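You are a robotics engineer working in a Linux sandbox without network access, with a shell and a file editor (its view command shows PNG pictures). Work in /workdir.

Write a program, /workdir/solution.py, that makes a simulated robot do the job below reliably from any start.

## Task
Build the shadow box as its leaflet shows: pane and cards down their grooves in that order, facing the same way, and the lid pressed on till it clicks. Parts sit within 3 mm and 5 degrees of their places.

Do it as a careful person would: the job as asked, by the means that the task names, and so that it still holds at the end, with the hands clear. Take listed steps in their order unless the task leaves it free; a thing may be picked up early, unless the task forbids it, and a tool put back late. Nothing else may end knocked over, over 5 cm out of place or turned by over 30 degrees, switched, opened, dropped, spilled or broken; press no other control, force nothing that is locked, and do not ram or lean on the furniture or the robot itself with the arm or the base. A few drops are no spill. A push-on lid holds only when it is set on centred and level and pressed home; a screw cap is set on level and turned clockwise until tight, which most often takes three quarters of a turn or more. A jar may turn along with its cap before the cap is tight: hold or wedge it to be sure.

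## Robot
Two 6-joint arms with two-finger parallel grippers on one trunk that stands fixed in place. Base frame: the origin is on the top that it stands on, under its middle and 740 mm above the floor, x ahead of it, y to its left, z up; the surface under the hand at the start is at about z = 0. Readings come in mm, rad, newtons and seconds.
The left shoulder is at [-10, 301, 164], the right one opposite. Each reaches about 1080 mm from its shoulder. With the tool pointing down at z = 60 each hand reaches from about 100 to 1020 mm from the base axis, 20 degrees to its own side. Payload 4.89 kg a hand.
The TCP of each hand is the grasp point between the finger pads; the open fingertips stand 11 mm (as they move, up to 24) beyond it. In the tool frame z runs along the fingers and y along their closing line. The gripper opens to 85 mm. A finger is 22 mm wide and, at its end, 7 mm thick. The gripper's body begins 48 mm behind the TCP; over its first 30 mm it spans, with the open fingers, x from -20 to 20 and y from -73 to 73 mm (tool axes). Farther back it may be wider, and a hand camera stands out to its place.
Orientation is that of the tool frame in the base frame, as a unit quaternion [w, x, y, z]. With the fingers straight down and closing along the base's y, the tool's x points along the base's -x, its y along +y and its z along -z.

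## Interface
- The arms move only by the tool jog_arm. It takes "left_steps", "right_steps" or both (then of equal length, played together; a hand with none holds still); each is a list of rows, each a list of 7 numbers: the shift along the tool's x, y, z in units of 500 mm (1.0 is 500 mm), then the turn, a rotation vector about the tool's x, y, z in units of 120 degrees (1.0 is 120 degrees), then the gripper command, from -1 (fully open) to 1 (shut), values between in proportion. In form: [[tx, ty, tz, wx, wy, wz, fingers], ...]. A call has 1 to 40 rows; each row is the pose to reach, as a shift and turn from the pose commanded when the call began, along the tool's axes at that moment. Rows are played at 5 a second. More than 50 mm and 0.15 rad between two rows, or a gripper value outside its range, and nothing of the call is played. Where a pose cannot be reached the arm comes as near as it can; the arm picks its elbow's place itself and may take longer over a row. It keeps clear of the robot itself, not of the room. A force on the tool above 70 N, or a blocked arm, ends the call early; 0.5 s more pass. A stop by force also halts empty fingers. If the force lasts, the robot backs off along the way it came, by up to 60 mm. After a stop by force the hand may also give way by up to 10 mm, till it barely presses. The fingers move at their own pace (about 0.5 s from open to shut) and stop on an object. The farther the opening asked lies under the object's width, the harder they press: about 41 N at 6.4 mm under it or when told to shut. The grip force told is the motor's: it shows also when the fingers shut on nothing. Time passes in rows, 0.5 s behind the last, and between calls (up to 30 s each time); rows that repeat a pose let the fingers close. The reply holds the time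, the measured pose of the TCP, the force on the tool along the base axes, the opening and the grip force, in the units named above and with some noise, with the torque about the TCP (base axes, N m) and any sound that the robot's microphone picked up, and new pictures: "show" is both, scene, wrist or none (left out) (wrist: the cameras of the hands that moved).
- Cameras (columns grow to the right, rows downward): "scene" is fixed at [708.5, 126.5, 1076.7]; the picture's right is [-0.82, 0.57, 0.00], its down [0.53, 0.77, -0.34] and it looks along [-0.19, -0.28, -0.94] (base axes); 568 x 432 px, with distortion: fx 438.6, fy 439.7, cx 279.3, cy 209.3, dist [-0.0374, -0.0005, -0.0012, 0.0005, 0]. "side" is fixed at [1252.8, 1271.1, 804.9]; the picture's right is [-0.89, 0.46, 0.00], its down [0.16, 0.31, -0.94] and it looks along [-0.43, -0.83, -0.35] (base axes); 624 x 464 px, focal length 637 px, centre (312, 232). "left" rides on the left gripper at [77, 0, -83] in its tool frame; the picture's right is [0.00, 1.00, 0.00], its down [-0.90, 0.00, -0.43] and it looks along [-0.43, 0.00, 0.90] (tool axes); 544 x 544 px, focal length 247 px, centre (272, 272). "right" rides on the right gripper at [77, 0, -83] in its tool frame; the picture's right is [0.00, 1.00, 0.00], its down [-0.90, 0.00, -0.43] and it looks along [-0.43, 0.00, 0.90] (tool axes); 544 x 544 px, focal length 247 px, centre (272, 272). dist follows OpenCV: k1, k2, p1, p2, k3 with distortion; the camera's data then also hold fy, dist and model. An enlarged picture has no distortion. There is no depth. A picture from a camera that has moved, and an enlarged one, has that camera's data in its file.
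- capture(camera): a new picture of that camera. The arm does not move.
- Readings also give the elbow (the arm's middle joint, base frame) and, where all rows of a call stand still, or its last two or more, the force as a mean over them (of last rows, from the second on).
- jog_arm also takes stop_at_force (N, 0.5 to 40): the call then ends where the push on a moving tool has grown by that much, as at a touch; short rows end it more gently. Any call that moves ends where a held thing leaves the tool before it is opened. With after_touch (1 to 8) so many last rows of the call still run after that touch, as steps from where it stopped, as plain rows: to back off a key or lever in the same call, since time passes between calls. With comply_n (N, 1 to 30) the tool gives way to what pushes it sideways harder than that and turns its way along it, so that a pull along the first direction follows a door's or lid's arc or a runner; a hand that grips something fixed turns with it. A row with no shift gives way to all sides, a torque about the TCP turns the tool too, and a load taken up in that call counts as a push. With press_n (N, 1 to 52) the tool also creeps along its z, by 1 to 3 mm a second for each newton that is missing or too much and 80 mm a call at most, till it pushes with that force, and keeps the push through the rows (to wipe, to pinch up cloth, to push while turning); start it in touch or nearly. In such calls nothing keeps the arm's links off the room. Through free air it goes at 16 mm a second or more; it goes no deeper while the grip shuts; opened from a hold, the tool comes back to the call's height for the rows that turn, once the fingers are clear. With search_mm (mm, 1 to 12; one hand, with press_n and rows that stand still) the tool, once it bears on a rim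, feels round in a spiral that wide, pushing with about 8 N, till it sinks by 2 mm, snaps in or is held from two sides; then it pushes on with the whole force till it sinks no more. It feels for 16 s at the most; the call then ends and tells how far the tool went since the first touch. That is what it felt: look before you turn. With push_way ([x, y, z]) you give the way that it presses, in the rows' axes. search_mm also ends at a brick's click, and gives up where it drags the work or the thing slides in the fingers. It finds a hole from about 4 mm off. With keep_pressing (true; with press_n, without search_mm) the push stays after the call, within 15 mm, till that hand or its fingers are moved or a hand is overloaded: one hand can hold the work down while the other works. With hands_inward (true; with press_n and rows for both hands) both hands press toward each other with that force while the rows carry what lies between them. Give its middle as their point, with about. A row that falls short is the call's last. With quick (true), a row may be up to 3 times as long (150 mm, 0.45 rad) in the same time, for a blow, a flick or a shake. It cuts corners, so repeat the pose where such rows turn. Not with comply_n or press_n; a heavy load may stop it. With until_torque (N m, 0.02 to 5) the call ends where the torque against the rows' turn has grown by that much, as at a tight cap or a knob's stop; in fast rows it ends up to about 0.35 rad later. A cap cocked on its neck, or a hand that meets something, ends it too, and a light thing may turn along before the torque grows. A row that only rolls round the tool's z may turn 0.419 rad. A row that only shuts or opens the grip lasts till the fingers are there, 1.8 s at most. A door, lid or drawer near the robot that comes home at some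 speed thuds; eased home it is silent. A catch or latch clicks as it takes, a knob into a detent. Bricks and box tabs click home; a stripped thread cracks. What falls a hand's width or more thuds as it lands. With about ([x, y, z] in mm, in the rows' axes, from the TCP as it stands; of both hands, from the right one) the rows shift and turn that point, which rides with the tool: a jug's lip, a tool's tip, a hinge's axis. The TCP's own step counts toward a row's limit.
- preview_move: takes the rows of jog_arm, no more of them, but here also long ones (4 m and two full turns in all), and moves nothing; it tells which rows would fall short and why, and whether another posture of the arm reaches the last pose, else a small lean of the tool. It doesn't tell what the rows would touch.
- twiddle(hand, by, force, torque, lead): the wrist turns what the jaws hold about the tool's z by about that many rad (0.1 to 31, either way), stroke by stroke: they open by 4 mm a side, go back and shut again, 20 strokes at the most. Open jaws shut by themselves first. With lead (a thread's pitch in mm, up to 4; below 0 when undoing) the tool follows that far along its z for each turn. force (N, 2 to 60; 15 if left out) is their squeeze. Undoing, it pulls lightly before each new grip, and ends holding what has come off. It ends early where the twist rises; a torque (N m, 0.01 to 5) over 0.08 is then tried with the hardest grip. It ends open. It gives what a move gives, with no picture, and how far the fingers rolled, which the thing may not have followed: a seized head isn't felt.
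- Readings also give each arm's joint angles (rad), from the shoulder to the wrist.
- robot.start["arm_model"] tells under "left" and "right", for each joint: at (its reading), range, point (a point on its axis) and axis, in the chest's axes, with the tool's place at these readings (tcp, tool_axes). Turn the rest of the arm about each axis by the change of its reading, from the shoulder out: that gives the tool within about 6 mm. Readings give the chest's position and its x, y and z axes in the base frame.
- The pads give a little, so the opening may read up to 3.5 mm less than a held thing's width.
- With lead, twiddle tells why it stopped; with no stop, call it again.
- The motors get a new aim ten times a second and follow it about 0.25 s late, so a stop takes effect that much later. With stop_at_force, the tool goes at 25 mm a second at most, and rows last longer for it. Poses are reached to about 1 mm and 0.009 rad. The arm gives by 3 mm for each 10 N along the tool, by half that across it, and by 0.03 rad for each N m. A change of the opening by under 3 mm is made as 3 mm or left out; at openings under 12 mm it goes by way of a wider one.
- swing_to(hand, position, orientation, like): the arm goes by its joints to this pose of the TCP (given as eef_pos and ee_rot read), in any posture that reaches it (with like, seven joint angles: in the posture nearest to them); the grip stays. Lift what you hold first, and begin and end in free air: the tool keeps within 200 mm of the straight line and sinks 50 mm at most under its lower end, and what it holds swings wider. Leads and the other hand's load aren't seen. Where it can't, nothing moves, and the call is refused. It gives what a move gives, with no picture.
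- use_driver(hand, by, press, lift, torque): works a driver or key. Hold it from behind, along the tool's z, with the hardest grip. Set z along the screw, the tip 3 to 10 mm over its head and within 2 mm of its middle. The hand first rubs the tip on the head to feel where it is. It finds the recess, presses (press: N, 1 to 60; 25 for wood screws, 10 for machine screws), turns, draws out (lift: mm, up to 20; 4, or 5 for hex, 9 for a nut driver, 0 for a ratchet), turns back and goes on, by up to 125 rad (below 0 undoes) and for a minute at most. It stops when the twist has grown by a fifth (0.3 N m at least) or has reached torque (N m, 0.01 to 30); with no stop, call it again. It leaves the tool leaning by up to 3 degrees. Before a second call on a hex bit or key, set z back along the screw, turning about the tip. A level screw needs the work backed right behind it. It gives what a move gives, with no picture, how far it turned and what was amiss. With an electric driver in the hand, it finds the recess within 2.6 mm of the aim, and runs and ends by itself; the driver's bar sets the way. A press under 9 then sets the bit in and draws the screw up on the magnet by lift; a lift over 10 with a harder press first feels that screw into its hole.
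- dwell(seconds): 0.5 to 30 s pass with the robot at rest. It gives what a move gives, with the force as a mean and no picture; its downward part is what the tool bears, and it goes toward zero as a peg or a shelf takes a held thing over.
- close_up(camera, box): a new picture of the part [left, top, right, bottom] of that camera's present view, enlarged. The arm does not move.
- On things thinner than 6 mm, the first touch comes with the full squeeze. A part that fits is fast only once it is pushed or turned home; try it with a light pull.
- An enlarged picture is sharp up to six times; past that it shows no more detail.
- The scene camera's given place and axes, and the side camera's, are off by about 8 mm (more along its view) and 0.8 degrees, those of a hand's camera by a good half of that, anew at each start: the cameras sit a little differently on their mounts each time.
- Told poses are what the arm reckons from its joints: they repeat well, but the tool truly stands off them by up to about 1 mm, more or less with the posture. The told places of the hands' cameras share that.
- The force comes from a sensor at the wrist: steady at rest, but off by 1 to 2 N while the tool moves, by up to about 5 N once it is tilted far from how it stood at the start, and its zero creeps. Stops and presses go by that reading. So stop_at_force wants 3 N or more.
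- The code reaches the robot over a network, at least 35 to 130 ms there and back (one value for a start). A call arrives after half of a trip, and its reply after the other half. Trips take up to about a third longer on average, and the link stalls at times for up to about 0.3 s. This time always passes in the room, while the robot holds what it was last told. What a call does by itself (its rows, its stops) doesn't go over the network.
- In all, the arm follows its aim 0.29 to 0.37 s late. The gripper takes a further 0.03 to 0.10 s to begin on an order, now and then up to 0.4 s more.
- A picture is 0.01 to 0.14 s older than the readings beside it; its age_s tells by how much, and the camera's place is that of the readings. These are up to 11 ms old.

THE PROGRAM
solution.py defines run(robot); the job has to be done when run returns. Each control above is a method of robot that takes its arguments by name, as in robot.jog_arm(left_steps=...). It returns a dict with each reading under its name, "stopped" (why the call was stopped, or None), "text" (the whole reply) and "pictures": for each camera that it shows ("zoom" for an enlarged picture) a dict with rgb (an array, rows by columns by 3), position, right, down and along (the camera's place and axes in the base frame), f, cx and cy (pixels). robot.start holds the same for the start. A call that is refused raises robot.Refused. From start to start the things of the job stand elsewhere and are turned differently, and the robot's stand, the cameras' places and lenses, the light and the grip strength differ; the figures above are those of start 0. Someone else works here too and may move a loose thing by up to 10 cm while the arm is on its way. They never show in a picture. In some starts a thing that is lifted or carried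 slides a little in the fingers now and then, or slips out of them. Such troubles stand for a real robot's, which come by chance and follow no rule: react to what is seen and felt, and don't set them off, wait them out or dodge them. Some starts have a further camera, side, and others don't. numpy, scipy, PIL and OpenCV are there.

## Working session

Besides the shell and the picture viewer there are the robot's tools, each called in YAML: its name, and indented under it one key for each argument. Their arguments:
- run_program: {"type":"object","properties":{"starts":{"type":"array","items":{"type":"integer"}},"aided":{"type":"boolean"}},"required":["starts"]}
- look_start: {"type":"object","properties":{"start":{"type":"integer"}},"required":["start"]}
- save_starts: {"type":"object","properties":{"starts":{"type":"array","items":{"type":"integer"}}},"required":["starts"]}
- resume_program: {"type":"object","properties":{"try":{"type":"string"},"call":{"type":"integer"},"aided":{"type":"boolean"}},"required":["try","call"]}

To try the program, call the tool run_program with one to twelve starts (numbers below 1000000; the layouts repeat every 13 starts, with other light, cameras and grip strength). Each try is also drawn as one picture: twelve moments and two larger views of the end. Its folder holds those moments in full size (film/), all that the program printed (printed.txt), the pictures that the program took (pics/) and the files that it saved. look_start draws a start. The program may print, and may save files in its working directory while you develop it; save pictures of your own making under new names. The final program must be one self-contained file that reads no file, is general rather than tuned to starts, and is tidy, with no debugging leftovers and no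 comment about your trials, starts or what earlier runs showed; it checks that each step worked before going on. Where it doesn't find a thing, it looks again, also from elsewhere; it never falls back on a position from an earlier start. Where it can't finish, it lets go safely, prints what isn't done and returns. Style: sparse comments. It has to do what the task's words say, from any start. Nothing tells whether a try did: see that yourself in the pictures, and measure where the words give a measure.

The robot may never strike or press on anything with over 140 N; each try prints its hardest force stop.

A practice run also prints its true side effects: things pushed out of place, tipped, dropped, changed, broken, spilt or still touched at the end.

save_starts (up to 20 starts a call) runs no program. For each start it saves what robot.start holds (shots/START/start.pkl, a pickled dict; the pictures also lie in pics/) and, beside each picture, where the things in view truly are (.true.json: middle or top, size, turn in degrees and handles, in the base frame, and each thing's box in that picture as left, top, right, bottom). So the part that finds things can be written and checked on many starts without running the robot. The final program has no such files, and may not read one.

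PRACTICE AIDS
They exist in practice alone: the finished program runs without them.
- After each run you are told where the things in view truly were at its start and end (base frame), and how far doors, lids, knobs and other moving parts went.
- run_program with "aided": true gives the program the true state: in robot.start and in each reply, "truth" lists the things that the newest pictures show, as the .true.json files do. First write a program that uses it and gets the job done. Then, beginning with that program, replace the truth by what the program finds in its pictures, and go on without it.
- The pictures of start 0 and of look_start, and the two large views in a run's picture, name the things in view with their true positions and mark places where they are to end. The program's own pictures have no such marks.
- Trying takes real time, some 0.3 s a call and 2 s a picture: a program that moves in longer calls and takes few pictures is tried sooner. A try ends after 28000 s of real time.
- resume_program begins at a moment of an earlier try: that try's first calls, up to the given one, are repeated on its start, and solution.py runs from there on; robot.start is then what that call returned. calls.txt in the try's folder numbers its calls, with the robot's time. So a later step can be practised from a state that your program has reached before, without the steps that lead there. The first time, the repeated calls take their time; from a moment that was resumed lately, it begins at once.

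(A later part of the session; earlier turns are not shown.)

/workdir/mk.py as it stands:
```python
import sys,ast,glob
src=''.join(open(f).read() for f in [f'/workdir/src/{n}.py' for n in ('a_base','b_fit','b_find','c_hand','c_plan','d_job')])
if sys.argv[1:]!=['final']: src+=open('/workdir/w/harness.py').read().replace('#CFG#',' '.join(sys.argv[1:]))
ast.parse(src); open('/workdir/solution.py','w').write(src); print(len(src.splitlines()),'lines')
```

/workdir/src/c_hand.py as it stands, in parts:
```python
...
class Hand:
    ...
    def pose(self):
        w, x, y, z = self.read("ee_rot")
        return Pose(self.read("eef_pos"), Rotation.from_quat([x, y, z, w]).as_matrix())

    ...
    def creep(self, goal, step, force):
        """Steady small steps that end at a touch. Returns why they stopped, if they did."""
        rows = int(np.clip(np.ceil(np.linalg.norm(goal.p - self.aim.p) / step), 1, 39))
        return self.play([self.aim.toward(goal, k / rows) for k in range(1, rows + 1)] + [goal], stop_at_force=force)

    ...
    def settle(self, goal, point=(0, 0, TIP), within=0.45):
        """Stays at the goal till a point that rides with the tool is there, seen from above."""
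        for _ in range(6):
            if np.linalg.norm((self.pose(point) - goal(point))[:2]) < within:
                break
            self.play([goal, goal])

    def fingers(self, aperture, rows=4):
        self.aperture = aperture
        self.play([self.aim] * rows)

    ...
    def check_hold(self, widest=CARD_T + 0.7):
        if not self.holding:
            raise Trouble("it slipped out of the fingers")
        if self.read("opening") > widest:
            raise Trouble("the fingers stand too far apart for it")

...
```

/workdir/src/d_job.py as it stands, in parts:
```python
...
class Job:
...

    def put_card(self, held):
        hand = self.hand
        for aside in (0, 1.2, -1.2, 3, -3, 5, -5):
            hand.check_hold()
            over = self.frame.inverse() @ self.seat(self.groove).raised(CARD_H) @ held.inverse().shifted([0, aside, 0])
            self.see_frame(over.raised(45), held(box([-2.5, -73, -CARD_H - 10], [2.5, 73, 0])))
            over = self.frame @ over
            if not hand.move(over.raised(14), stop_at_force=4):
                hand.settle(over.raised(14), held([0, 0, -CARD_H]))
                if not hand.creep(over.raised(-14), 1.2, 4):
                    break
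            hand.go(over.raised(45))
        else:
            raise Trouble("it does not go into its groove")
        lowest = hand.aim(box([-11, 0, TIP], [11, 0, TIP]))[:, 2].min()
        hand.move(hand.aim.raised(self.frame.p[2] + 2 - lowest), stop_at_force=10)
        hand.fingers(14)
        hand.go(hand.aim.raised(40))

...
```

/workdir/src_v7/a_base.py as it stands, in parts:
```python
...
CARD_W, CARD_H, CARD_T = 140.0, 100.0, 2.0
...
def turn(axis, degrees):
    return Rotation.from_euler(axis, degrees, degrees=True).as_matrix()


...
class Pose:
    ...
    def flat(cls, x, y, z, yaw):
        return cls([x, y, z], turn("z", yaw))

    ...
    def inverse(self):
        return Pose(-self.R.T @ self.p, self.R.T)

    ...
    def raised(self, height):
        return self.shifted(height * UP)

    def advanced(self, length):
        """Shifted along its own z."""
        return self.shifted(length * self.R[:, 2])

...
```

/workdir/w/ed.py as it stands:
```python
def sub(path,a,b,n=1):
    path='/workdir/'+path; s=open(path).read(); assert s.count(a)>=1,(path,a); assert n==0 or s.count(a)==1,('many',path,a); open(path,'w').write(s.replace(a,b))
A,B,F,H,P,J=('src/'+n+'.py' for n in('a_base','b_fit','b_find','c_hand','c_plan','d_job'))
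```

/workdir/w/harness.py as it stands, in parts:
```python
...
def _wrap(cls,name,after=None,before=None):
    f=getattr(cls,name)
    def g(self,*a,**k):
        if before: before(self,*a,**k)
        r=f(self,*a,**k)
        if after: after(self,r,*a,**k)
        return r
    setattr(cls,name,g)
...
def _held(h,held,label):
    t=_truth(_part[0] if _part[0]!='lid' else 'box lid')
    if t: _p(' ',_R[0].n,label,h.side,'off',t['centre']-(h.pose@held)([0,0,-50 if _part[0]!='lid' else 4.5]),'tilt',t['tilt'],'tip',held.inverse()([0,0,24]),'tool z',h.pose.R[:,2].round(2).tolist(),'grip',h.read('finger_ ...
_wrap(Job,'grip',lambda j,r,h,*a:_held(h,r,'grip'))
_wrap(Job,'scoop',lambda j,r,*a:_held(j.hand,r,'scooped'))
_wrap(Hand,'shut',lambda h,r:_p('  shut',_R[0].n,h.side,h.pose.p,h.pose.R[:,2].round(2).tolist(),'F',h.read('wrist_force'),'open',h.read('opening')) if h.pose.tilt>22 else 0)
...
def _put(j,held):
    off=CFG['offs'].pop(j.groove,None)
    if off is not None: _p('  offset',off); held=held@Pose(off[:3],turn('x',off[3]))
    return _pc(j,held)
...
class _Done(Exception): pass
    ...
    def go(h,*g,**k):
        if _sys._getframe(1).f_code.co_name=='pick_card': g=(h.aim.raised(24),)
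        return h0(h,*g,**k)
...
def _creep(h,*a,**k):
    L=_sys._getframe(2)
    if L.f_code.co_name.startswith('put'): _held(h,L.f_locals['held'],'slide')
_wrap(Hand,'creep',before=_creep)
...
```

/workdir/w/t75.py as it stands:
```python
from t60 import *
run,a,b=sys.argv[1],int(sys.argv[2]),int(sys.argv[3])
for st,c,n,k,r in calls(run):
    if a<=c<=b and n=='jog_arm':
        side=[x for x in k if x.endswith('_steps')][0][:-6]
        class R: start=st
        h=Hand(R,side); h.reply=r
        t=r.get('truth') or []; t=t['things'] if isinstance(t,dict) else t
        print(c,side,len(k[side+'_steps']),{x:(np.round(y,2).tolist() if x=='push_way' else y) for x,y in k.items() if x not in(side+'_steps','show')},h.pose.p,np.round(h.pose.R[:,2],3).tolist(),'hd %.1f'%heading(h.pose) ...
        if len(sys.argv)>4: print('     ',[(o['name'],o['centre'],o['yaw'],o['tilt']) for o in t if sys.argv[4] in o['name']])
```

```bash
cd /workdir && export PYTHONPATH=$PYTHONPATH:w && python3 - <<'E'
import sys; sys.path.insert(0,'w')
from ed import *
sub(J,'''    def put_card(self, held):
        hand = self.hand
        for aside in (0, 1.2, -1.2, 3, -3, 5, -5):
            hand.check_hold()
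''','''    def level(self, held):
        """Stands the card on the frame's front wall, so that it turns square in the fingers. Returns the new hold."""
        hand = self.hand
        stand = self.frame @ Pose.flat(33.5, 0, CARD_H, 0) @ held.inverse()
        hand.go(stand.raised(45), stand.raised(25))
        hand.settle(stand.raised(25), held([0, 0, -CARD_H]))
        touched = hand.creep(stand.raised(-10), 1.5, 9)
        sunk = hand.pose.p[2] - stand.p[2]
        hand.go(stand.raised(50))
        return held.advanced(-sunk) if touched else held

    def put_card(self, held):
        hand = self.hand
        for attempt, aside in enumerate((0, 0, 1.3, -1.3, 3, -3)):
            hand.check_hold()
            held = self.level(held) if attempt % 2 else held
''')
sub('w/harness.py',"held=held@Pose(off[:3],turn('x',off[3]))","held=held@Pose([0,0,-14],turn('x',off[3]))@Pose(np.add(off[:3],[0,0,14]),np.eye(3))")
sub('w/harness.py',"L.f_code.co_name.startswith('put')","L.f_code.co_name.startswith(('put','level'))")
sub('w/harness.py',"_wrap(Job,'scoop',","_wrap(Job,'level',lambda j,r,*a:_held(j.hand,r,'levelled'))\n_wrap(Job,'scoop',")
E
python3 mk.py "CFG.update(offs={g:(0,_rng.normal(0,0.7),_rng.uniform(3,10),_rng.choice([-1,1])*_rng.uniform(2,6)) for g in range(7)},fast=True,goon=True)"
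```

```text
1515 lines
```

run_program:
  starts: [209,211,213]
  aided: true

```text
start 209: the program ran to its end; ended at 1717 s after 787 calls; force stops 0; side effects: none; picture: runs/024_start209/film.png
truly, at the start (base frame, mm): shadow box frame middle [445.0, -50.0, 70.0], turned 90.0 degrees; white rimmed pane middle [571.0, 170.0, 59.0], turned 90.0 degrees; black scenery card middle [501.0, -270.0, 59.0], turned 90.0 degrees; purple scenery card middle [471.0, 170.0, 59.0], turned 90.0 degrees; blue scenery card middle [580.0, -270.0, 59.0], turned 90.0 degrees; teal scenery card middle [420.0, -270.0, 59.0], turned 90.0 degrees; pink scenery card middle [370.0, 170.0, 59.0], turned 90.0 degrees; yellow scenery card middle [341.0, -270.0, 59.0], turned 90.0 degrees; shadow box lid middle [601.0, -54.0, 26.0], turned -76.0 degrees; shadow box board middle [470.0, -50.0, 13.0], turned 90.0 degrees; shadow box leaflet middle [183.0, -120.0, 133.0], turned 89.0 degrees
truly, at the end (base frame, mm): shadow box frame middle [447.0, -82.0, 70.0], turned 92.0 degrees; white rimmed pane middle [474.0, -81.0, 73.0], turned -88.0 degrees; black scenery card middle [465.0, -83.0, 73.0], turned 92.0 degrees; purple scenery card middle [457.0, -83.0, 73.0], turned 92.0 degrees; blue scenery card middle [447.0, -81.0, 73.0], turned 92.0 degrees; teal scenery card middle [439.0, -82.0, 73.0], turned 92.0 degrees; pink scenery card middle [429.0, -83.0, 73.0], turned 92.0 degrees; yellow scenery card middle [420.0, -82.0, 73.0], turned 92.0 degrees; shadow box lid middle [447.0, -82.0, 141.0], turned -88.0 degrees
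pink: the left arm did not get through: stopped in row 7 (left hand): the held thing left the tool; the comman
pink: it does not go into its groove
teal: it does not go into its groove
pane: it does not go into its groove
lid: it does not lie where it was seen

start 211: the program ran to its end; ended at 1540 s after 732 calls; force stops 0; side effects: none; picture: runs/024_start211/film.png
truly, at the start (base frame, mm): shadow box frame middle [445.0, 100.0, 70.0], turned 90.0 degrees; white rimmed pane middle [572.0, 320.0, 59.0], turned 90.0 degrees; black scenery card middle [501.0, -120.0, 59.0], turned 90.0 degrees; purple scenery card middle [472.0, 320.0, 59.0], turned 90.0 degrees; blue scenery card middle [580.0, -120.0, 59.0], turned 90.0 degrees; teal scenery card middle [420.0, -120.0, 59.0], turned 90.0 degrees; pink scenery card middle [370.0, 320.0, 59.0], turned 90.0 degrees; yellow scenery card middle [341.0, -120.0, 59.0], turned 90.0 degrees; shadow box lid middle [583.0, 122.0, 26.0], turned -97.0 degrees; shadow box leaflet middle [178.0, -7.0, 133.0], turned 93.0 degrees; shadow box board middle [470.0, 100.0, 13.0], turned 90.0 degrees
truly, at the end (base frame, mm): shadow box frame middle [447.0, 117.0, 70.0], turned 91.0 degrees; white rimmed pane middle [474.0, 118.0, 73.0], turned 91.0 degrees; black scenery card middle [466.0, 117.0, 73.0], turned 91.0 degrees; purple scenery card middle [456.0, 117.0, 73.0], turned 91.0 degrees; blue scenery card middle [448.0, 117.0, 73.0], turned 91.0 degrees; teal scenery card middle [439.0, 117.0, 73.0], turned 91.0 degrees; pink scenery card middle [429.0, 116.0, 73.0], turned 91.0 degrees; yellow scenery card middle [420.0, 117.0, 73.0], turned 91.0 degrees; shadow box lid middle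 [447.0, 117.0, 141.0], turned -89.0 degrees
yellow: it does not go into its groove
pink: it does not go into its groove
teal: it does not go into its groove
blue: it does not go into its groove
purple: it is not down in its groove

start 213: the program ran to its end; ended at 2166 s after 917 calls; force stops 0; side effects: none; picture: runs/024_start213/film.png
truly, at the start (base frame, mm): shadow box frame middle [445.0, 100.0, 70.0], turned 90.0 degrees; white rimmed pane middle [576.0, 304.0, 59.0], turned 91.0 degrees; black scenery card middle [510.0, -137.0, 59.0], turned 91.0 degrees; purple scenery card middle [476.0, 303.0, 59.0], turned 91.0 degrees; blue scenery card middle [589.0, -136.0, 59.0], turned 91.0 degrees; teal scenery card middle [429.0, -137.0, 59.0], turned 91.0 degrees; pink scenery card middle [375.0, 302.0, 59.0], turned 91.0 degrees; yellow scenery card middle [350.0, -138.0, 59.0], turned 91.0 degrees; shadow box lid middle [587.0, 84.0, 26.0], turned 91.0 degrees; shadow box board middle [477.0, 83.0, 13.0], turned 91.0 degrees
truly, at the end (base frame, mm): shadow box frame middle [395.0, 71.0, 70.0], turned 89.0 degrees; white rimmed pane middle [401.0, 80.0, 141.0], turned 116.0 degrees; black scenery card middle [413.0, 72.0, 73.0], turned 89.0 degrees; purple scenery card middle [404.0, 69.0, 73.0], turned 89.0 degrees; blue scenery card middle [395.0, 71.0, 73.0], turned 89.0 degrees; teal scenery card middle [386.0, 72.0, 73.0], turned 89.0 degrees; pink scenery card middle [377.0, 72.0, 73.0], turned 89.0 degrees; yellow scenery card middle [368.0, 72.0, 73.0], turned 89.0 degrees; shadow box lid middle [585.0, 83.0, 26.0], turned 82.0 degrees
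pink: it does not go into its groove
teal: it is not down in its groove
blue: it does not go into its groove
pane: it is not down in its groove
DEAD pane the fingers can't get at a dropped piece where it lies
lid: the left arm did not get through: stopped in row 1 (left hand): the force on the tool changed by as much 
lid: the left arm did not get through: stopped in row 2 (left hand): the force on the tool changed by as much 
lid: the left arm did not get through: stopped in row 2 (left hand): the force on the tool changed by as much 
lid: the left arm did not get through: stopped in row 2 (left hand): the force on the tool changed by as much 
lid: the left arm did not get through: stopped in row 2 (left hand): the force on the tool changed by as much 
lid: the left arm did not get through: stopped in row 2 (left hand): the force on the tool changed by as much 
Not done: lid. Stopped because the lid could not be fitted.
```

```bash
cd /workdir; sed -n '/^==/,$p' runs/024_start211/log.txt | grep -v 'chose\|strip' | sed 's/stopped in row/row/; s/(.* hand): the force on the tool changed by as much as was asked; [a-z ]*//; s/tip \[.*grip/grip/' | cut -c1-130 | head -90
```

```text
== yellow 29 364 MB
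  31 see_stand yellow [ 342.8 -120.4  108.1] -0.0 sure 0.73 err [ 0.1 -0.4 -0.9] -0.0 tilt 2
  39 grip left off [0.2 0.4 0. ] tilt 0 grip 23.8 2.0
  offset (0, -0.857169045324441, 5.643338534403305, np.float64(4.571532602126366))
  42 see_frame box frame [445.  100.  129.1] 0.0 sure 0.83 err [-0.  -0.  -0.9] 0.0 tilt 0
  43 slide left off [ 0.8 -1.6 -5.5] tilt 4 grip 23.9 2.0
   [stop] 44 row 13 [418.9, 97.4, 221.3] [-0.2, 0.9, 0.2] [-0.08, -0.01, -0.01]
  47 slide left off [-0.2 -1.1 -6.1] tilt 5 grip 22.9 2.0
   [stop] 48 row 14 [478.4, 97.0, 231.5] [0.0, -0.4, 0.8] [0.01, 0.03, -0.01]
  49 levelled left off [-0.1 -1.8  5.6] tilt 4 grip 23.3 2.0
  51 see_frame box frame [444.8 100.1 129.1] -0.1 sure 0.80 err [-0.2  0.1 -0.9] -0.1 tilt 0
  54 slide left off [ 0.4 -1.3  5.5] tilt 4 grip 23.1 2.0
   [stop] 55 row 23 [417.8, 98.2, 221.5] [0.2, 0.6, 0.7] [-0.06, 0.05, 0.0]
  58 see_frame box frame [445.1  99.9 129.4] -0.1 sure 0.74 err [ 0.1 -0.1 -0.6] -0.1 tilt 0
  59 slide left off [ 0.3 -2.1  6. ] tilt 4 grip 23.8 2.0
   [stop] 60 row 23 [417.7, 99.0, 221.3] [-0.3, 0.6, 0.5] [-0.07, -0.02, -0.02]
  63 slide left off [ 0.3 -2.   5.6] tilt 4 grip 23.2 2.0
   [stop] 64 row 22 [479.1, 97.5, 230.5] [0.0, -0.5, 1.2] [0.01, 0.05, 0.0]
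  65 levelled left off [-0.2 -1.   4.7] tilt 4 grip 23.3 2.0
  67 see_frame box frame [444.8  99.7 129.1] -0.0 sure 0.82 err [-0.2 -0.3 -0.9] -0.0 tilt 0
  68 slide left off [ 0.3 -1.6  4.2] tilt 4 grip 23.8 2.0
   [stop] 69 row 21 [418.0, 95.9, 222.3] [-0.2, 0.5, 0.4] [-0.02, -0.03, -0.01]
  72 see_frame box frame [445.   99.6 129.5] -0.0 sure 0.69 err [ 0.  -0.4 -0.5] -0.0 tilt 0
  79 slide left off [ 0.4 -1.4  4.4] tilt 4 grip 23.4 2.0
   [stop] 80 row 24 [417.7, 100.8, 219.9] [0.0, 0.3, 0.6] [-0.01, 0.02, -0.01]
  86 slide left off [ 0.5 -1.6  4.5] tilt 4 grip 23.6 2.0
   [stop] 87 row 22 [478.2, 96.9, 230.1] [-0.2, -0.2, 0.6] [0.0, -0.01, -0.02]
  88 levelled left off [-0.2 -1.2  4.4] tilt 3 grip 24.0 2.0
  90 see_frame box frame [445.1 100.1 129. ] 0.0 sure 0.80 err [ 0.1  0.1 -1. ] 0.0 tilt 0
  97 slide left off [-0.  -0.5  4.6] tilt 3 grip 23.9 2.0
   [stop] 98 row 20 [418.1, 95.4, 223.1] [-0.3, 0.3, 1.0] [-0.04, -0.02, -0.01]
PRINT yellow: it does not go into its groove
   [stop] 106 row 13 [339.5, -124.5, 106.8] [0.1, 0.2, 0.8] [-0.06, 0.03, -0.01]
  112 see_frame box frame [444.7  99.9 128.9] -0.0 sure 0.75 err [-0.3 -0.1 -1.1] -0.0 tilt 0
  120 hunt yellow [ 339.6 -118.5    8.7] 0.1 sure 0.41 err [-0.4  0.4 -0.3] 0.1 tilt 0
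  127 hunt yellow [ 339.9 -118.7    8.9] -0.3 sure 0.55 err [-0.1  0.4 -0.1] -0.3 tilt 0
  lies n [1.0, -0.0, -0.0] up [0.0, 0.0, 1.0] corners [109. 109.   9.   9.]
  127 see_stand teal [ 419.4 -120.9  109.1] -0.4 sure 0.54 err [-0.3 -0.9  0.1] -0.4 tilt 0
  131 grip right off [ 0.1 -0.3  0.1] tilt 0 grip 23.9 2.0
  134 see_frame box frame [445.1 100.5 128.5] -0.2 sure 0.75 err [ 0.1  0.5 -1.5] -0.2 tilt 0
  141 slide right off [ 0.6 -1.1  0.1] tilt 0 grip 23.7 2.0
  147 see_frame box frame [445.2 100.5 128.5] -0.3 sure 0.80 err [ 0.2  0.5 -1.5] -0.3 tilt 0
  end [-27.   1.   3.] 90.0 0
== pink 150 416 MB
  152 see_stand pink [369.6 319.9 108. ] -0.4 sure 0.66 err [-0.4 -0.1 -1. ] -0.4 tilt 0
  155 grip right off [ 0.4  0.1 -0. ] tilt 0 grip 23.1 1.6
  offset (0, 0.4252748205900839, 9.966448267641487, np.float64(-5.718293984221738))
  158 see_frame box frame [445.1 100.5 128.6] -0.3 sure 0.72 err [ 0.1  0.5 -1.4] -0.3 tilt 0
  163 slide right off [ 0.7  3.  -9.5] tilt 6 grip 23.0 1.6
   [stop] 164 row 11 [427.1, 94.1, 218.7] [-0.1, -0.1, 0.6] [-0.02, 0.01, 0.0]
  171 slide right off [ 0.5  3.3 -9.6] tilt 6 grip 22.6 1.6
   [stop] 172 row 10 [479.0, 95.3, 231.5] [-1.1, -0.2, 0.5] [0.0, -0.11, -0.04]
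  173 levelled right off [0.6 2.1 7. ] tilt 5 grip 23.1 1.6
  175 see_frame box frame [445.  100.6 128.7] -0.3 sure 0.66 err [ 0.   0.6 -1.3] -0.3 tilt 0
  182 slide right off [0.3 2.6 7.5] tilt 5 grip 22.8 1.6
   [stop] 183 row 25 [427.7, 95.2, 219.6] [-0.9, -0.2, 0.5] [0.05, -0.11, -0.01]
  186 see_frame box frame [445.1 100.5 128.9] -0.3 sure 0.68 err [ 0.1  0.5 -1.1] -0.3 tilt 0
  187 slide right off [0.8 3.  7.2] tilt 5 grip 23.1 1.6
   [stop] 188 row 24 [427.7, 96.4, 219.9] [-0.6, 0.1, 0.2] [-0.07, -0.06, -0.01]
  195 slide right off [0.6 2.5 7.3] tilt 5 grip 22.7 1.6
   [stop] 196 row 23 [478.8, 94.9, 230.6] [-0.8, 0.1, 0.3] [-0.05, -0.08, -0.02]
  197 levelled right off [0.4 2.  6.8] tilt 4 grip 22.9 1.6
  199 see_frame box frame [445.  100.6 128.4] -0.4 sure 0.72 err [ 0.   0.6 -1.6] -0.4 tilt 0
  200 slide right off [0.7 2.  6.1] tilt 4 grip 23.1 1.6
   [stop] 201 row 25 [427.7, 93.2, 219.9] [-0.7, 0.3, 0.8] [-0.11, -0.06, -0.02]
  204 see_frame box frame [444.9 100.4 128.8] -0.4 sure 0.74 err [-0.1  0.4 -1.2] -0.4 tilt 0
  205 slide right off [0.9 2.1 6.4] tilt 4 grip 23.1 1.6
   [stop] 206 row 23 [427.2, 97.3, 220.5] [-0.1, -0.2, 0.3] [-0.03, 0.01, 0.01]
  212 slide right off [0.2 2.1 6.3] tilt 4 grip 23.0 1.6
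   [stop] 213 row 22 [479.3, 95.2, 230.1] [-0.8, 0.6, 0.1] [-0.1, -0.1, -0.02]
  214 levelled right off [0.6 2.  6.3] tilt 4 grip 23.3 1.6
  216 see_frame box frame [445.1 100.4 128.7] -0.4 sure 0.73 err [ 0.1  0.4 -1.3] -0.4 tilt 0
  217 slide right off [0.9 2.5 5.6] tilt 4 grip 22.7 1.6
   [stop] 218 row 24 [427.4, 91.5, 219.2] [-0.3, -0.1, 0.3] [-0.05, -0.01, 0.0]
PRINT pink: it does not go into its groove
   [stop] 226 row 11 [369.6, 316.1, 119.7] [-0.5, -0.7, -0.4] [0.09, -0.04, 0.0]
  232 see_frame box frame [445.1 100.6 128.6] -0.4 sure 0.79 err [ 0.1  0.6 -1.4] -0.4 tilt 0
  240 hunt pink [372.3 333.2 117. ] -0.6 sure 0.38 err [ 0.1 -0.3 -1.4] -0.6 tilt 9
  248 hunt pink [372.5 333.1 118.2] -0.6 sure 0.60 err [-0.1 -0.5 -0.2] -0.6 tilt 9
  lies n [1.0, -0.01, -0.03] up [0.03, 0.15, 0.99] corners [129. 108.   9.  30.]
  248 see_stand purple [473.3 320.2 108.2] 0.1 sure 0.61 err [ 0.   0.2 -0.8] 0.1 tilt 2
  253 grip left off [0.1 0.5 0.2] tilt 9 grip 23.9 1.6
  256 see_frame box frame [445.2 100.1 129.1] -0.2 sure 0.81 err [ 0.2  0.1 -0.9] -0.2 tilt 0
  262 slide left off [ 0.1  0.6 -0.1] tilt 0 grip 22.8 1.6
  268 see_frame box frame [445.1 100.2 129. ] -0.2 sure 0.78 err [ 0.1  0.2 -1. ] -0.2 tilt 0
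  end [-18.   0.   3.] 90.0 0
== teal 271 424 MB
  273 see_stand teal [ 419.7 -120.4  108.1] -0.1 sure 0.71 err [-0.5 -0.4 -0.9] -0.1 tilt 0
  276 grip left off [-0.3  0.4  0. ] tilt 0 grip 22.6 1.6
  offset (0, 0.7434999450300953, 3.740580062305975, np.float64(4.712529528792048))
```

```bash
cd /workdir && grep -n 'moved.*box frame' runs/024_start2*/log.txt | cut -c1-150 | head -40; sed -n '/def level/,/def seated/p' src/d_job.py
```

```text
runs/024_start209/log.txt:280:   [moved] 705 shadow box frame [445.0, -50.0, 70.0] [447.0, -82.0, 70.0] 92.0 0
runs/024_start211/log.txt:215:   [moved] 531 shadow box frame [445.0, 100.0, 70.0] [448.0, 117.0, 70.0] 91.0 0
runs/024_start213/log.txt:2:   [moved] 14 shadow box frame [445.0, 100.0, 70.0] [398.0, 70.0, 70.0] 90.0 0
runs/024_start213/log.txt:289:   [moved] 714 shadow box frame [397.0, 71.0, 70.0] [390.0, 71.0, 74.0] 89.0 6
runs/024_start213/log.txt:297:   [moved] 715 shadow box frame [390.0, 71.0, 74.0] [388.0, 71.0, 76.0] 89.0 8
runs/024_start213/log.txt:302:   [moved] 720 shadow box frame [388.0, 71.0, 76.0] [396.0, 71.0, 70.0] 89.0 0
runs/024_start213/log.txt:318:   [moved] 752 shadow box frame [396.0, 71.0, 70.0] [390.0, 71.0, 74.0] 89.0 6
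runs/024_start213/log.txt:326:   [moved] 753 shadow box frame [390.0, 71.0, 74.0] [378.0, 71.0, 80.0] 89.0 15
runs/024_start213/log.txt:336:   [moved] 758 shadow box frame [379.0, 71.0, 80.0] [396.0, 71.0, 70.0] 89.0 0
runs/024_start213/log.txt:351:   [moved] 790 shadow box frame [396.0, 71.0, 70.0] [390.0, 71.0, 74.0] 89.0 6
runs/024_start213/log.txt:359:   [moved] 791 shadow box frame [390.0, 71.0, 74.0] [378.0, 71.0, 80.0] 89.0 16
runs/024_start213/log.txt:369:   [moved] 796 shadow box frame [378.0, 71.0, 80.0] [396.0, 71.0, 70.0] 89.0 0
runs/024_start213/log.txt:384:   [moved] 828 shadow box frame [396.0, 71.0, 70.0] [389.0, 71.0, 74.0] 89.0 6
runs/024_start213/log.txt:392:   [moved] 829 shadow box frame [389.0, 71.0, 74.0] [385.0, 71.0, 76.0] 89.0 9
runs/024_start213/log.txt:402:   [moved] 834 shadow box frame [385.0, 71.0, 76.0] [396.0, 71.0, 70.0] 89.0 0
runs/024_start213/log.txt:417:   [moved] 866 shadow box frame [396.0, 71.0, 70.0] [389.0, 71.0, 74.0] 89.0 6
runs/024_start213/log.txt:425:   [moved] 867 shadow box frame [389.0, 71.0, 74.0] [378.0, 71.0, 80.0] 89.0 16
runs/024_start213/log.txt:435:   [moved] 872 shadow box frame [378.0, 71.0, 80.0] [395.0, 71.0, 70.0] 89.0 0
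runs/024_start213/log.txt:451:   [moved] 905 shadow box frame [395.0, 71.0, 70.0] [389.0, 71.0, 74.0] 89.0 6
runs/024_start213/log.txt:459:   [moved] 906 shadow box frame [389.0, 71.0, 74.0] [386.0, 71.0, 76.0] 89.0 9
runs/024_start213/log.txt:470:   [moved] 911 shadow box frame [386.0, 71.0, 76.0] [395.0, 71.0, 70.0] 89.0 0
    def level(self, held):
        """Stands the card on the frame's front wall, so that it turns square in the fingers. Returns the new hold."""
        hand = self.hand
        stand = self.frame @ Pose.flat(33.5, 0, CARD_H, 0) @ held.inverse()
        hand.go(stand.raised(45), stand.raised(25))
        hand.settle(stand.raised(25), held([0, 0, -CARD_H]))
        touched = hand.creep(stand.raised(-10), 1.5, 9)
        sunk = hand.pose.p[2] - stand.p[2]
        hand.go(stand.raised(50))
        return held.advanced(-sunk) if touched else held

    def put_card(self, held):
        hand = self.hand
        for attempt, aside in enumerate((0, 0, 1.3, -1.3, 3, -3)):
            hand.check_hold()
            held = self.level(held) if attempt % 2 else held
            over = self.frame.inverse() @ self.seat(self.groove).raised(CARD_H) @ held.inverse().shifted([0, aside, 0])
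            self.see_frame(over.raised(45), held(box([-2.5, -73, -CARD_H - 10], [2.5, 73, 0])))
            over = self.frame @ over
            if not hand.move(over.raised(14), stop_at_force=4):
                hand.settle(over.raised(14), held([0, 0, -CARD_H]))
                if not hand.creep(over.raised(-14), 1.2, 4):
                    break
            hand.go(over.raised(45))
        else:
            raise Trouble("it does not go into its groove")
        lowest = hand.aim(box([-11, 0, TIP], [11, 0, TIP]))[:, 2].min()
        hand.move(hand.aim.raised(self.frame.p[2] + 2 - lowest), stop_at_force=10)
        hand.fingers(14)
        hand.go(hand.aim.raised(40))

    def seated(self, least):
```

```bash
cd /workdir && export PYTHONPATH=$PYTHONPATH:w && python3 w/t75.py 024_start211 528 533 frame | cut -c1-170; python3 w/t75.py 024_start209 702 706 frame | cut -c1-170; sed -n '205,235p' runs/024_start211/log.txt | cut -c1-150;  sed -n '/== pane/,/== lid/p' runs/024_start213/log.txt | grep -v 'chose\|see_frame' | sed 's/stopped in row/row/; s/(.* hand): the force on the tool changed by as much as was asked; [a-z ]*//; s/tip \[.*grip/grip/' | cut -c1-130
```

```text
529 left 3 {'stop_at_force': 4} [453.9  95.2 246. ] [-0.005, 0.276, -0.961] hd 90.4 F [0.2, 0.4, 0.3] [-0.08, 0.05, -0.03] 1.6 None 
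      [('shadow box frame', [445.0, 100.0, 70.0], 90.0, 0)]
530 left 25 {'stop_at_force': 4} [453.6  95.2 219. ] [-0.003, 0.28, -0.96] hd 89.9 F [-0.2, -0.3, 2.6] [0.06, 0.02, -0.03] 1.6 None 
      [('shadow box frame', [445.0, 100.0, 70.0], 90.0, 0)]
531 left 5 {'stop_at_force': 10} [453.7  95.3 194.7] [0.001, 0.281, -0.96] hd 90.0 F [0.2, 0.1, 0.3] [-0.03, 0.04, -0.04] 1.6 None stopped in row 3 (left hand): the force
      [('shadow box frame', [448.0, 117.0, 70.0], 91.0, 0)]
532 left 4 {} [453.8  95.3 194.8] [0.0, 0.274, -0.962] hd 89.9 F [0.2, 0.0, 0.4] [-0.01, 0.03, -0.03] 14.0 None 
      [('shadow box frame', [448.0, 117.0, 70.0], 91.0, 0)]
533 left 4 {} [453.6  95.6 235.1] [0.0, 0.274, -0.962] hd 89.9 F [-0.1, 0.4, 0.6] [-0.08, 0.01, -0.06] 14.0 None 
      [('shadow box frame', [448.0, 117.0, 70.0], 91.0, 0)]
702 left 4 {} [564.9  35.4  65.4] [-0.498, 0.26, -0.827] hd -155.5 F [1.0, -0.2, 0.2] [0.07, 0.11, 0.0] 16.8 None 
      [('shadow box frame', [445.0, -50.0, 70.0], 90.0, 0)]
703 left 2 {'stop_at_force': 4} [564.9  35.4  65.4] [-0.498, 0.26, -0.827] hd -155.5 F [1.2, -0.1, 0.1] [0.06, 0.14, 0.01] 16.8 None 
      [('shadow box frame', [445.0, -50.0, 70.0], 90.0, 0)]
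704 left 4 {} [564.8  35.4  67.3] [-0.51, 0.285, -0.812] hd -156.6 F [0.8, 1.8, 6.6] [0.55, 0.68, -0.23] 14.7 None 
      [('shadow box frame', [445.0, -50.0, 70.0], 90.0, 0)]
705 left 22 {} [563.2  36.5 164.9] [-0.495, 0.267, -0.827] hd -155.5 F [1.3, 0.4, -0.2] [0.03, 0.17, -0.01] 2.1 None 
      [('shadow box frame', [447.0, -82.0, 70.0], 92.0, 0)]
706 left 10 {} [562.9  36.5 329.8] [-0.495, 0.267, -0.827] hd -155.5 F [0.7, 0.2, -0.2] [0.03, 0.09, 0.0] 2.1 None 
      [('shadow box frame', [447.0, -82.0, 70.0], 92.0, 0)]
  516 grip left off [-0.5  0.9 -0. ] tilt 0 tip [ -0.3   0.3 -26.9] tool z [-0.0, 0.17, -0.99] grip 23.0 1.6
  offset (0, -0.21394946441480203, 3.9288524639852445, np.float64(-5.825084067083145))
  519 see_frame box frame [445.  100.3 129. ] -0.2 sure 0.75 err [ 0.   0.3 -1. ] -0.2 tilt 0
  520 slide left off [-0.2  4.9 -3.8] tilt 6 tip [ -0.3   1.9 -30.8] tool z [0.0, 0.27, -0.96] grip 22.9 1.6
   [stop] 521 stopped in row 15 (left hand): the force on the tool changed by as much as was asked; the  [453.3, 95.4, 219.3] [0.3, 0.1, 1.3] [-0.02, 
  524 slide left off [-0.7  4.7 -4.1] tilt 6 tip [ -0.3   1.9 -30.8] tool z [0.0, 0.27, -0.96] grip 22.8 1.6
   [stop] 525 stopped in row 14 (left hand): the force on the tool changed by as much as was asked; the  [478.9, 96.1, 232.3] [0.1, -0.1, 1.0] [0.0, 0
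  526 levelled left off [0.1 4.5 7. ] tilt 6 tip [ -0.3   1.9 -19.8] tool z [-0.01, 0.28, -0.96] grip 23.5 1.6
  528 see_frame box frame [445.  100.3 128.9] -0.2 sure 0.76 err [ 0.   0.3 -1.1] -0.2 tilt 0
  529 slide left off [0.1 4.9 7.3] tilt 6 tip [ -0.3   1.9 -19.8] tool z [-0.01, 0.28, -0.96] grip 22.7 1.6
   [moved] 531 shadow box frame [445.0, 100.0, 70.0] [448.0, 117.0, 70.0] 91.0 0
   [moved] 531 blue scenery card [446.0, 101.0, 73.0] [448.0, 118.0, 73.0] 91.0 0
   [moved] 531 teal scenery card [437.0, 100.0, 73.0] [439.0, 117.0, 73.0] 91.0 0
   [moved] 531 pink scenery card [427.0, 100.0, 73.0] [430.0, 116.0, 73.0] 91.0 0
   [moved] 531 yellow scenery card [418.0, 101.0, 73.0] [421.0, 117.0, 73.0] 91.0 0
   [stop] 531 stopped in row 3 (left hand): the force on the tool changed by as much as was asked; the c [453.7, 95.3, 194.7] [0.2, 0.1, 0.3] [-0.03, 
  chose left 90 [-0.  -4.2 -3.4] room 77
  535 see_frame box frame [447.8 108.7 129. ] 1.2 sure 0.43 err [-0.2 -8.3 -1. ] 0.2 tilt 0
  536 see_frame box frame [447.6 117.1 128.6] 1.2 sure 0.58 err [-0.4  0.1 -1.4] 0.2 tilt 0
  538 see_frame box frame [447.4 117.  129.1] 1.3 sure 0.73 err [-0.6 -0.  -0.9] 0.3 tilt 0
  strip 0.63
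   [stop] 540 stopped in row 3 (left hand): the force on the tool changed by as much as was asked; the c [457.6, 112.9, 232.1] [-0.2, -0.3, 1.4] [-0.0
PRINT purple: it is not down in its groove
  chose left 90 [-0.  -4.2 -3.4] room 75
  551 see_frame box frame [447.5 116.7 129.1] 1.3 sure 0.77 err [-0.5 -0.3 -0.9] 0.3 tilt 0
  strip 0.44
   [stop] 553 stopped in row 3 (left hand): the force on the tool changed by as much as was asked; the c [457.4, 113.4, 231.9] [-0.2, -0.3, 0.6] [-0.0
  561 hunt purple [455.1  93.6 192. ] -0.2 sure 0.42 err [ 0.3  0.4 -0. ] 0.8 tilt 29
  568 hunt purple [454.9  93.3 191.3] -0.2 sure 0.58 err [ 0.1  0.4 -0.5] 0.8 tilt 29
  lies n [1.0, -0.0, -0.02] up [0.02, -0.48, 0.88] corners [158. 225. 137.  70.]
  shut 577 left [454.4  91.4 186.1] [-0.01, 0.63, -0.78] F [0.  0.3 1.3] open 1.6
== pane 606 469 MB
  609 see_stand pane [573.7 303.5 109.7] 0.5 sure 0.64 err [ 0.  -0.5  0.7] 0.5 tilt 0
  612 grip left off [ 0.7  0.5 -0. ] tilt 0 grip 32.2 2.0
  offset (0, 0.19679255553753625, 4.632525757240491, np.float64(-5.818882884392465))
  617 slide left off [-0.3  3.2 -4.4] tilt 6 grip 32.6 2.0
   [stop] 618 row 16 [422.5, 63.8, 219.1] [2.0, -1.1, -0.8] [0.16, 0.3, 0.07]
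  621 slide left off [ 0.5  3.3 -4.4] tilt 6 grip 32.2 2.0
   [stop] 622 row 13 [428.2, 64.4, 232.2] [1.4, -0.9, 0.0] [0.09, 0.22, 0.05]
  623 levelled left off [0.6 3.6 7. ] tilt 6 grip 32.5 2.0
  626 slide left off [0.5 3.1 6.6] tilt 6 grip 32.1 2.0
   [stop] 627 row 25 [422.9, 64.2, 218.9] [1.8, -0.8, -0.8] [0.14, 0.25, 0.07]
  632 slide left off [0.6 3.9 7.2] tilt 6 grip 32.3 2.0
   [stop] 634 row 2 [422.4, 64.9, 217.1] [1.8, -0.8, -1.5] [0.16, 0.25, 0.06]
  strip 0.0
PRINT pane: it is not down in its groove
  strip 0.0
  655 hunt pane [313.2 113.7  79. ] 3.6 sure 0.36 err [-139.3   39.7 -104.2] 4.6 tilt 38
  662 hunt pane [308.1 116.6  90.4] 6.4 sure 0.24 err [-142.7   45.4  -93.6] 7.4 tilt 38
  669 hunt pane [654.1 386.7  94.9] -0.2 sure 0.31 err [237.8 312.4 -97.5] 0.8 tilt 38
  675 hunt pane [626.7 369.4  89.7] -0.0 sure 0.23 err [223.5 301.8 -98. ] 1.0 tilt 38
  682 hunt pane [210.3 134.5  90.3] 3.7 sure 0.45 err [-190.8   58.   -97.6] 4.7 tilt 38
  689 hunt pane [211.2 126.1  89.8] 3.9 sure 0.50 err [-189.2   49.4  -97.8] 4.9 tilt 38
  lies n [0.89, 0.06, 0.45] up [-0.45, -0.03, 0.89] corners [88. 89. -0. -1.]
PRINT DEAD pane the fingers can't get at a dropped piece where it lies
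  end [26.  7. 73.] 89.0 38
== lid 696
```

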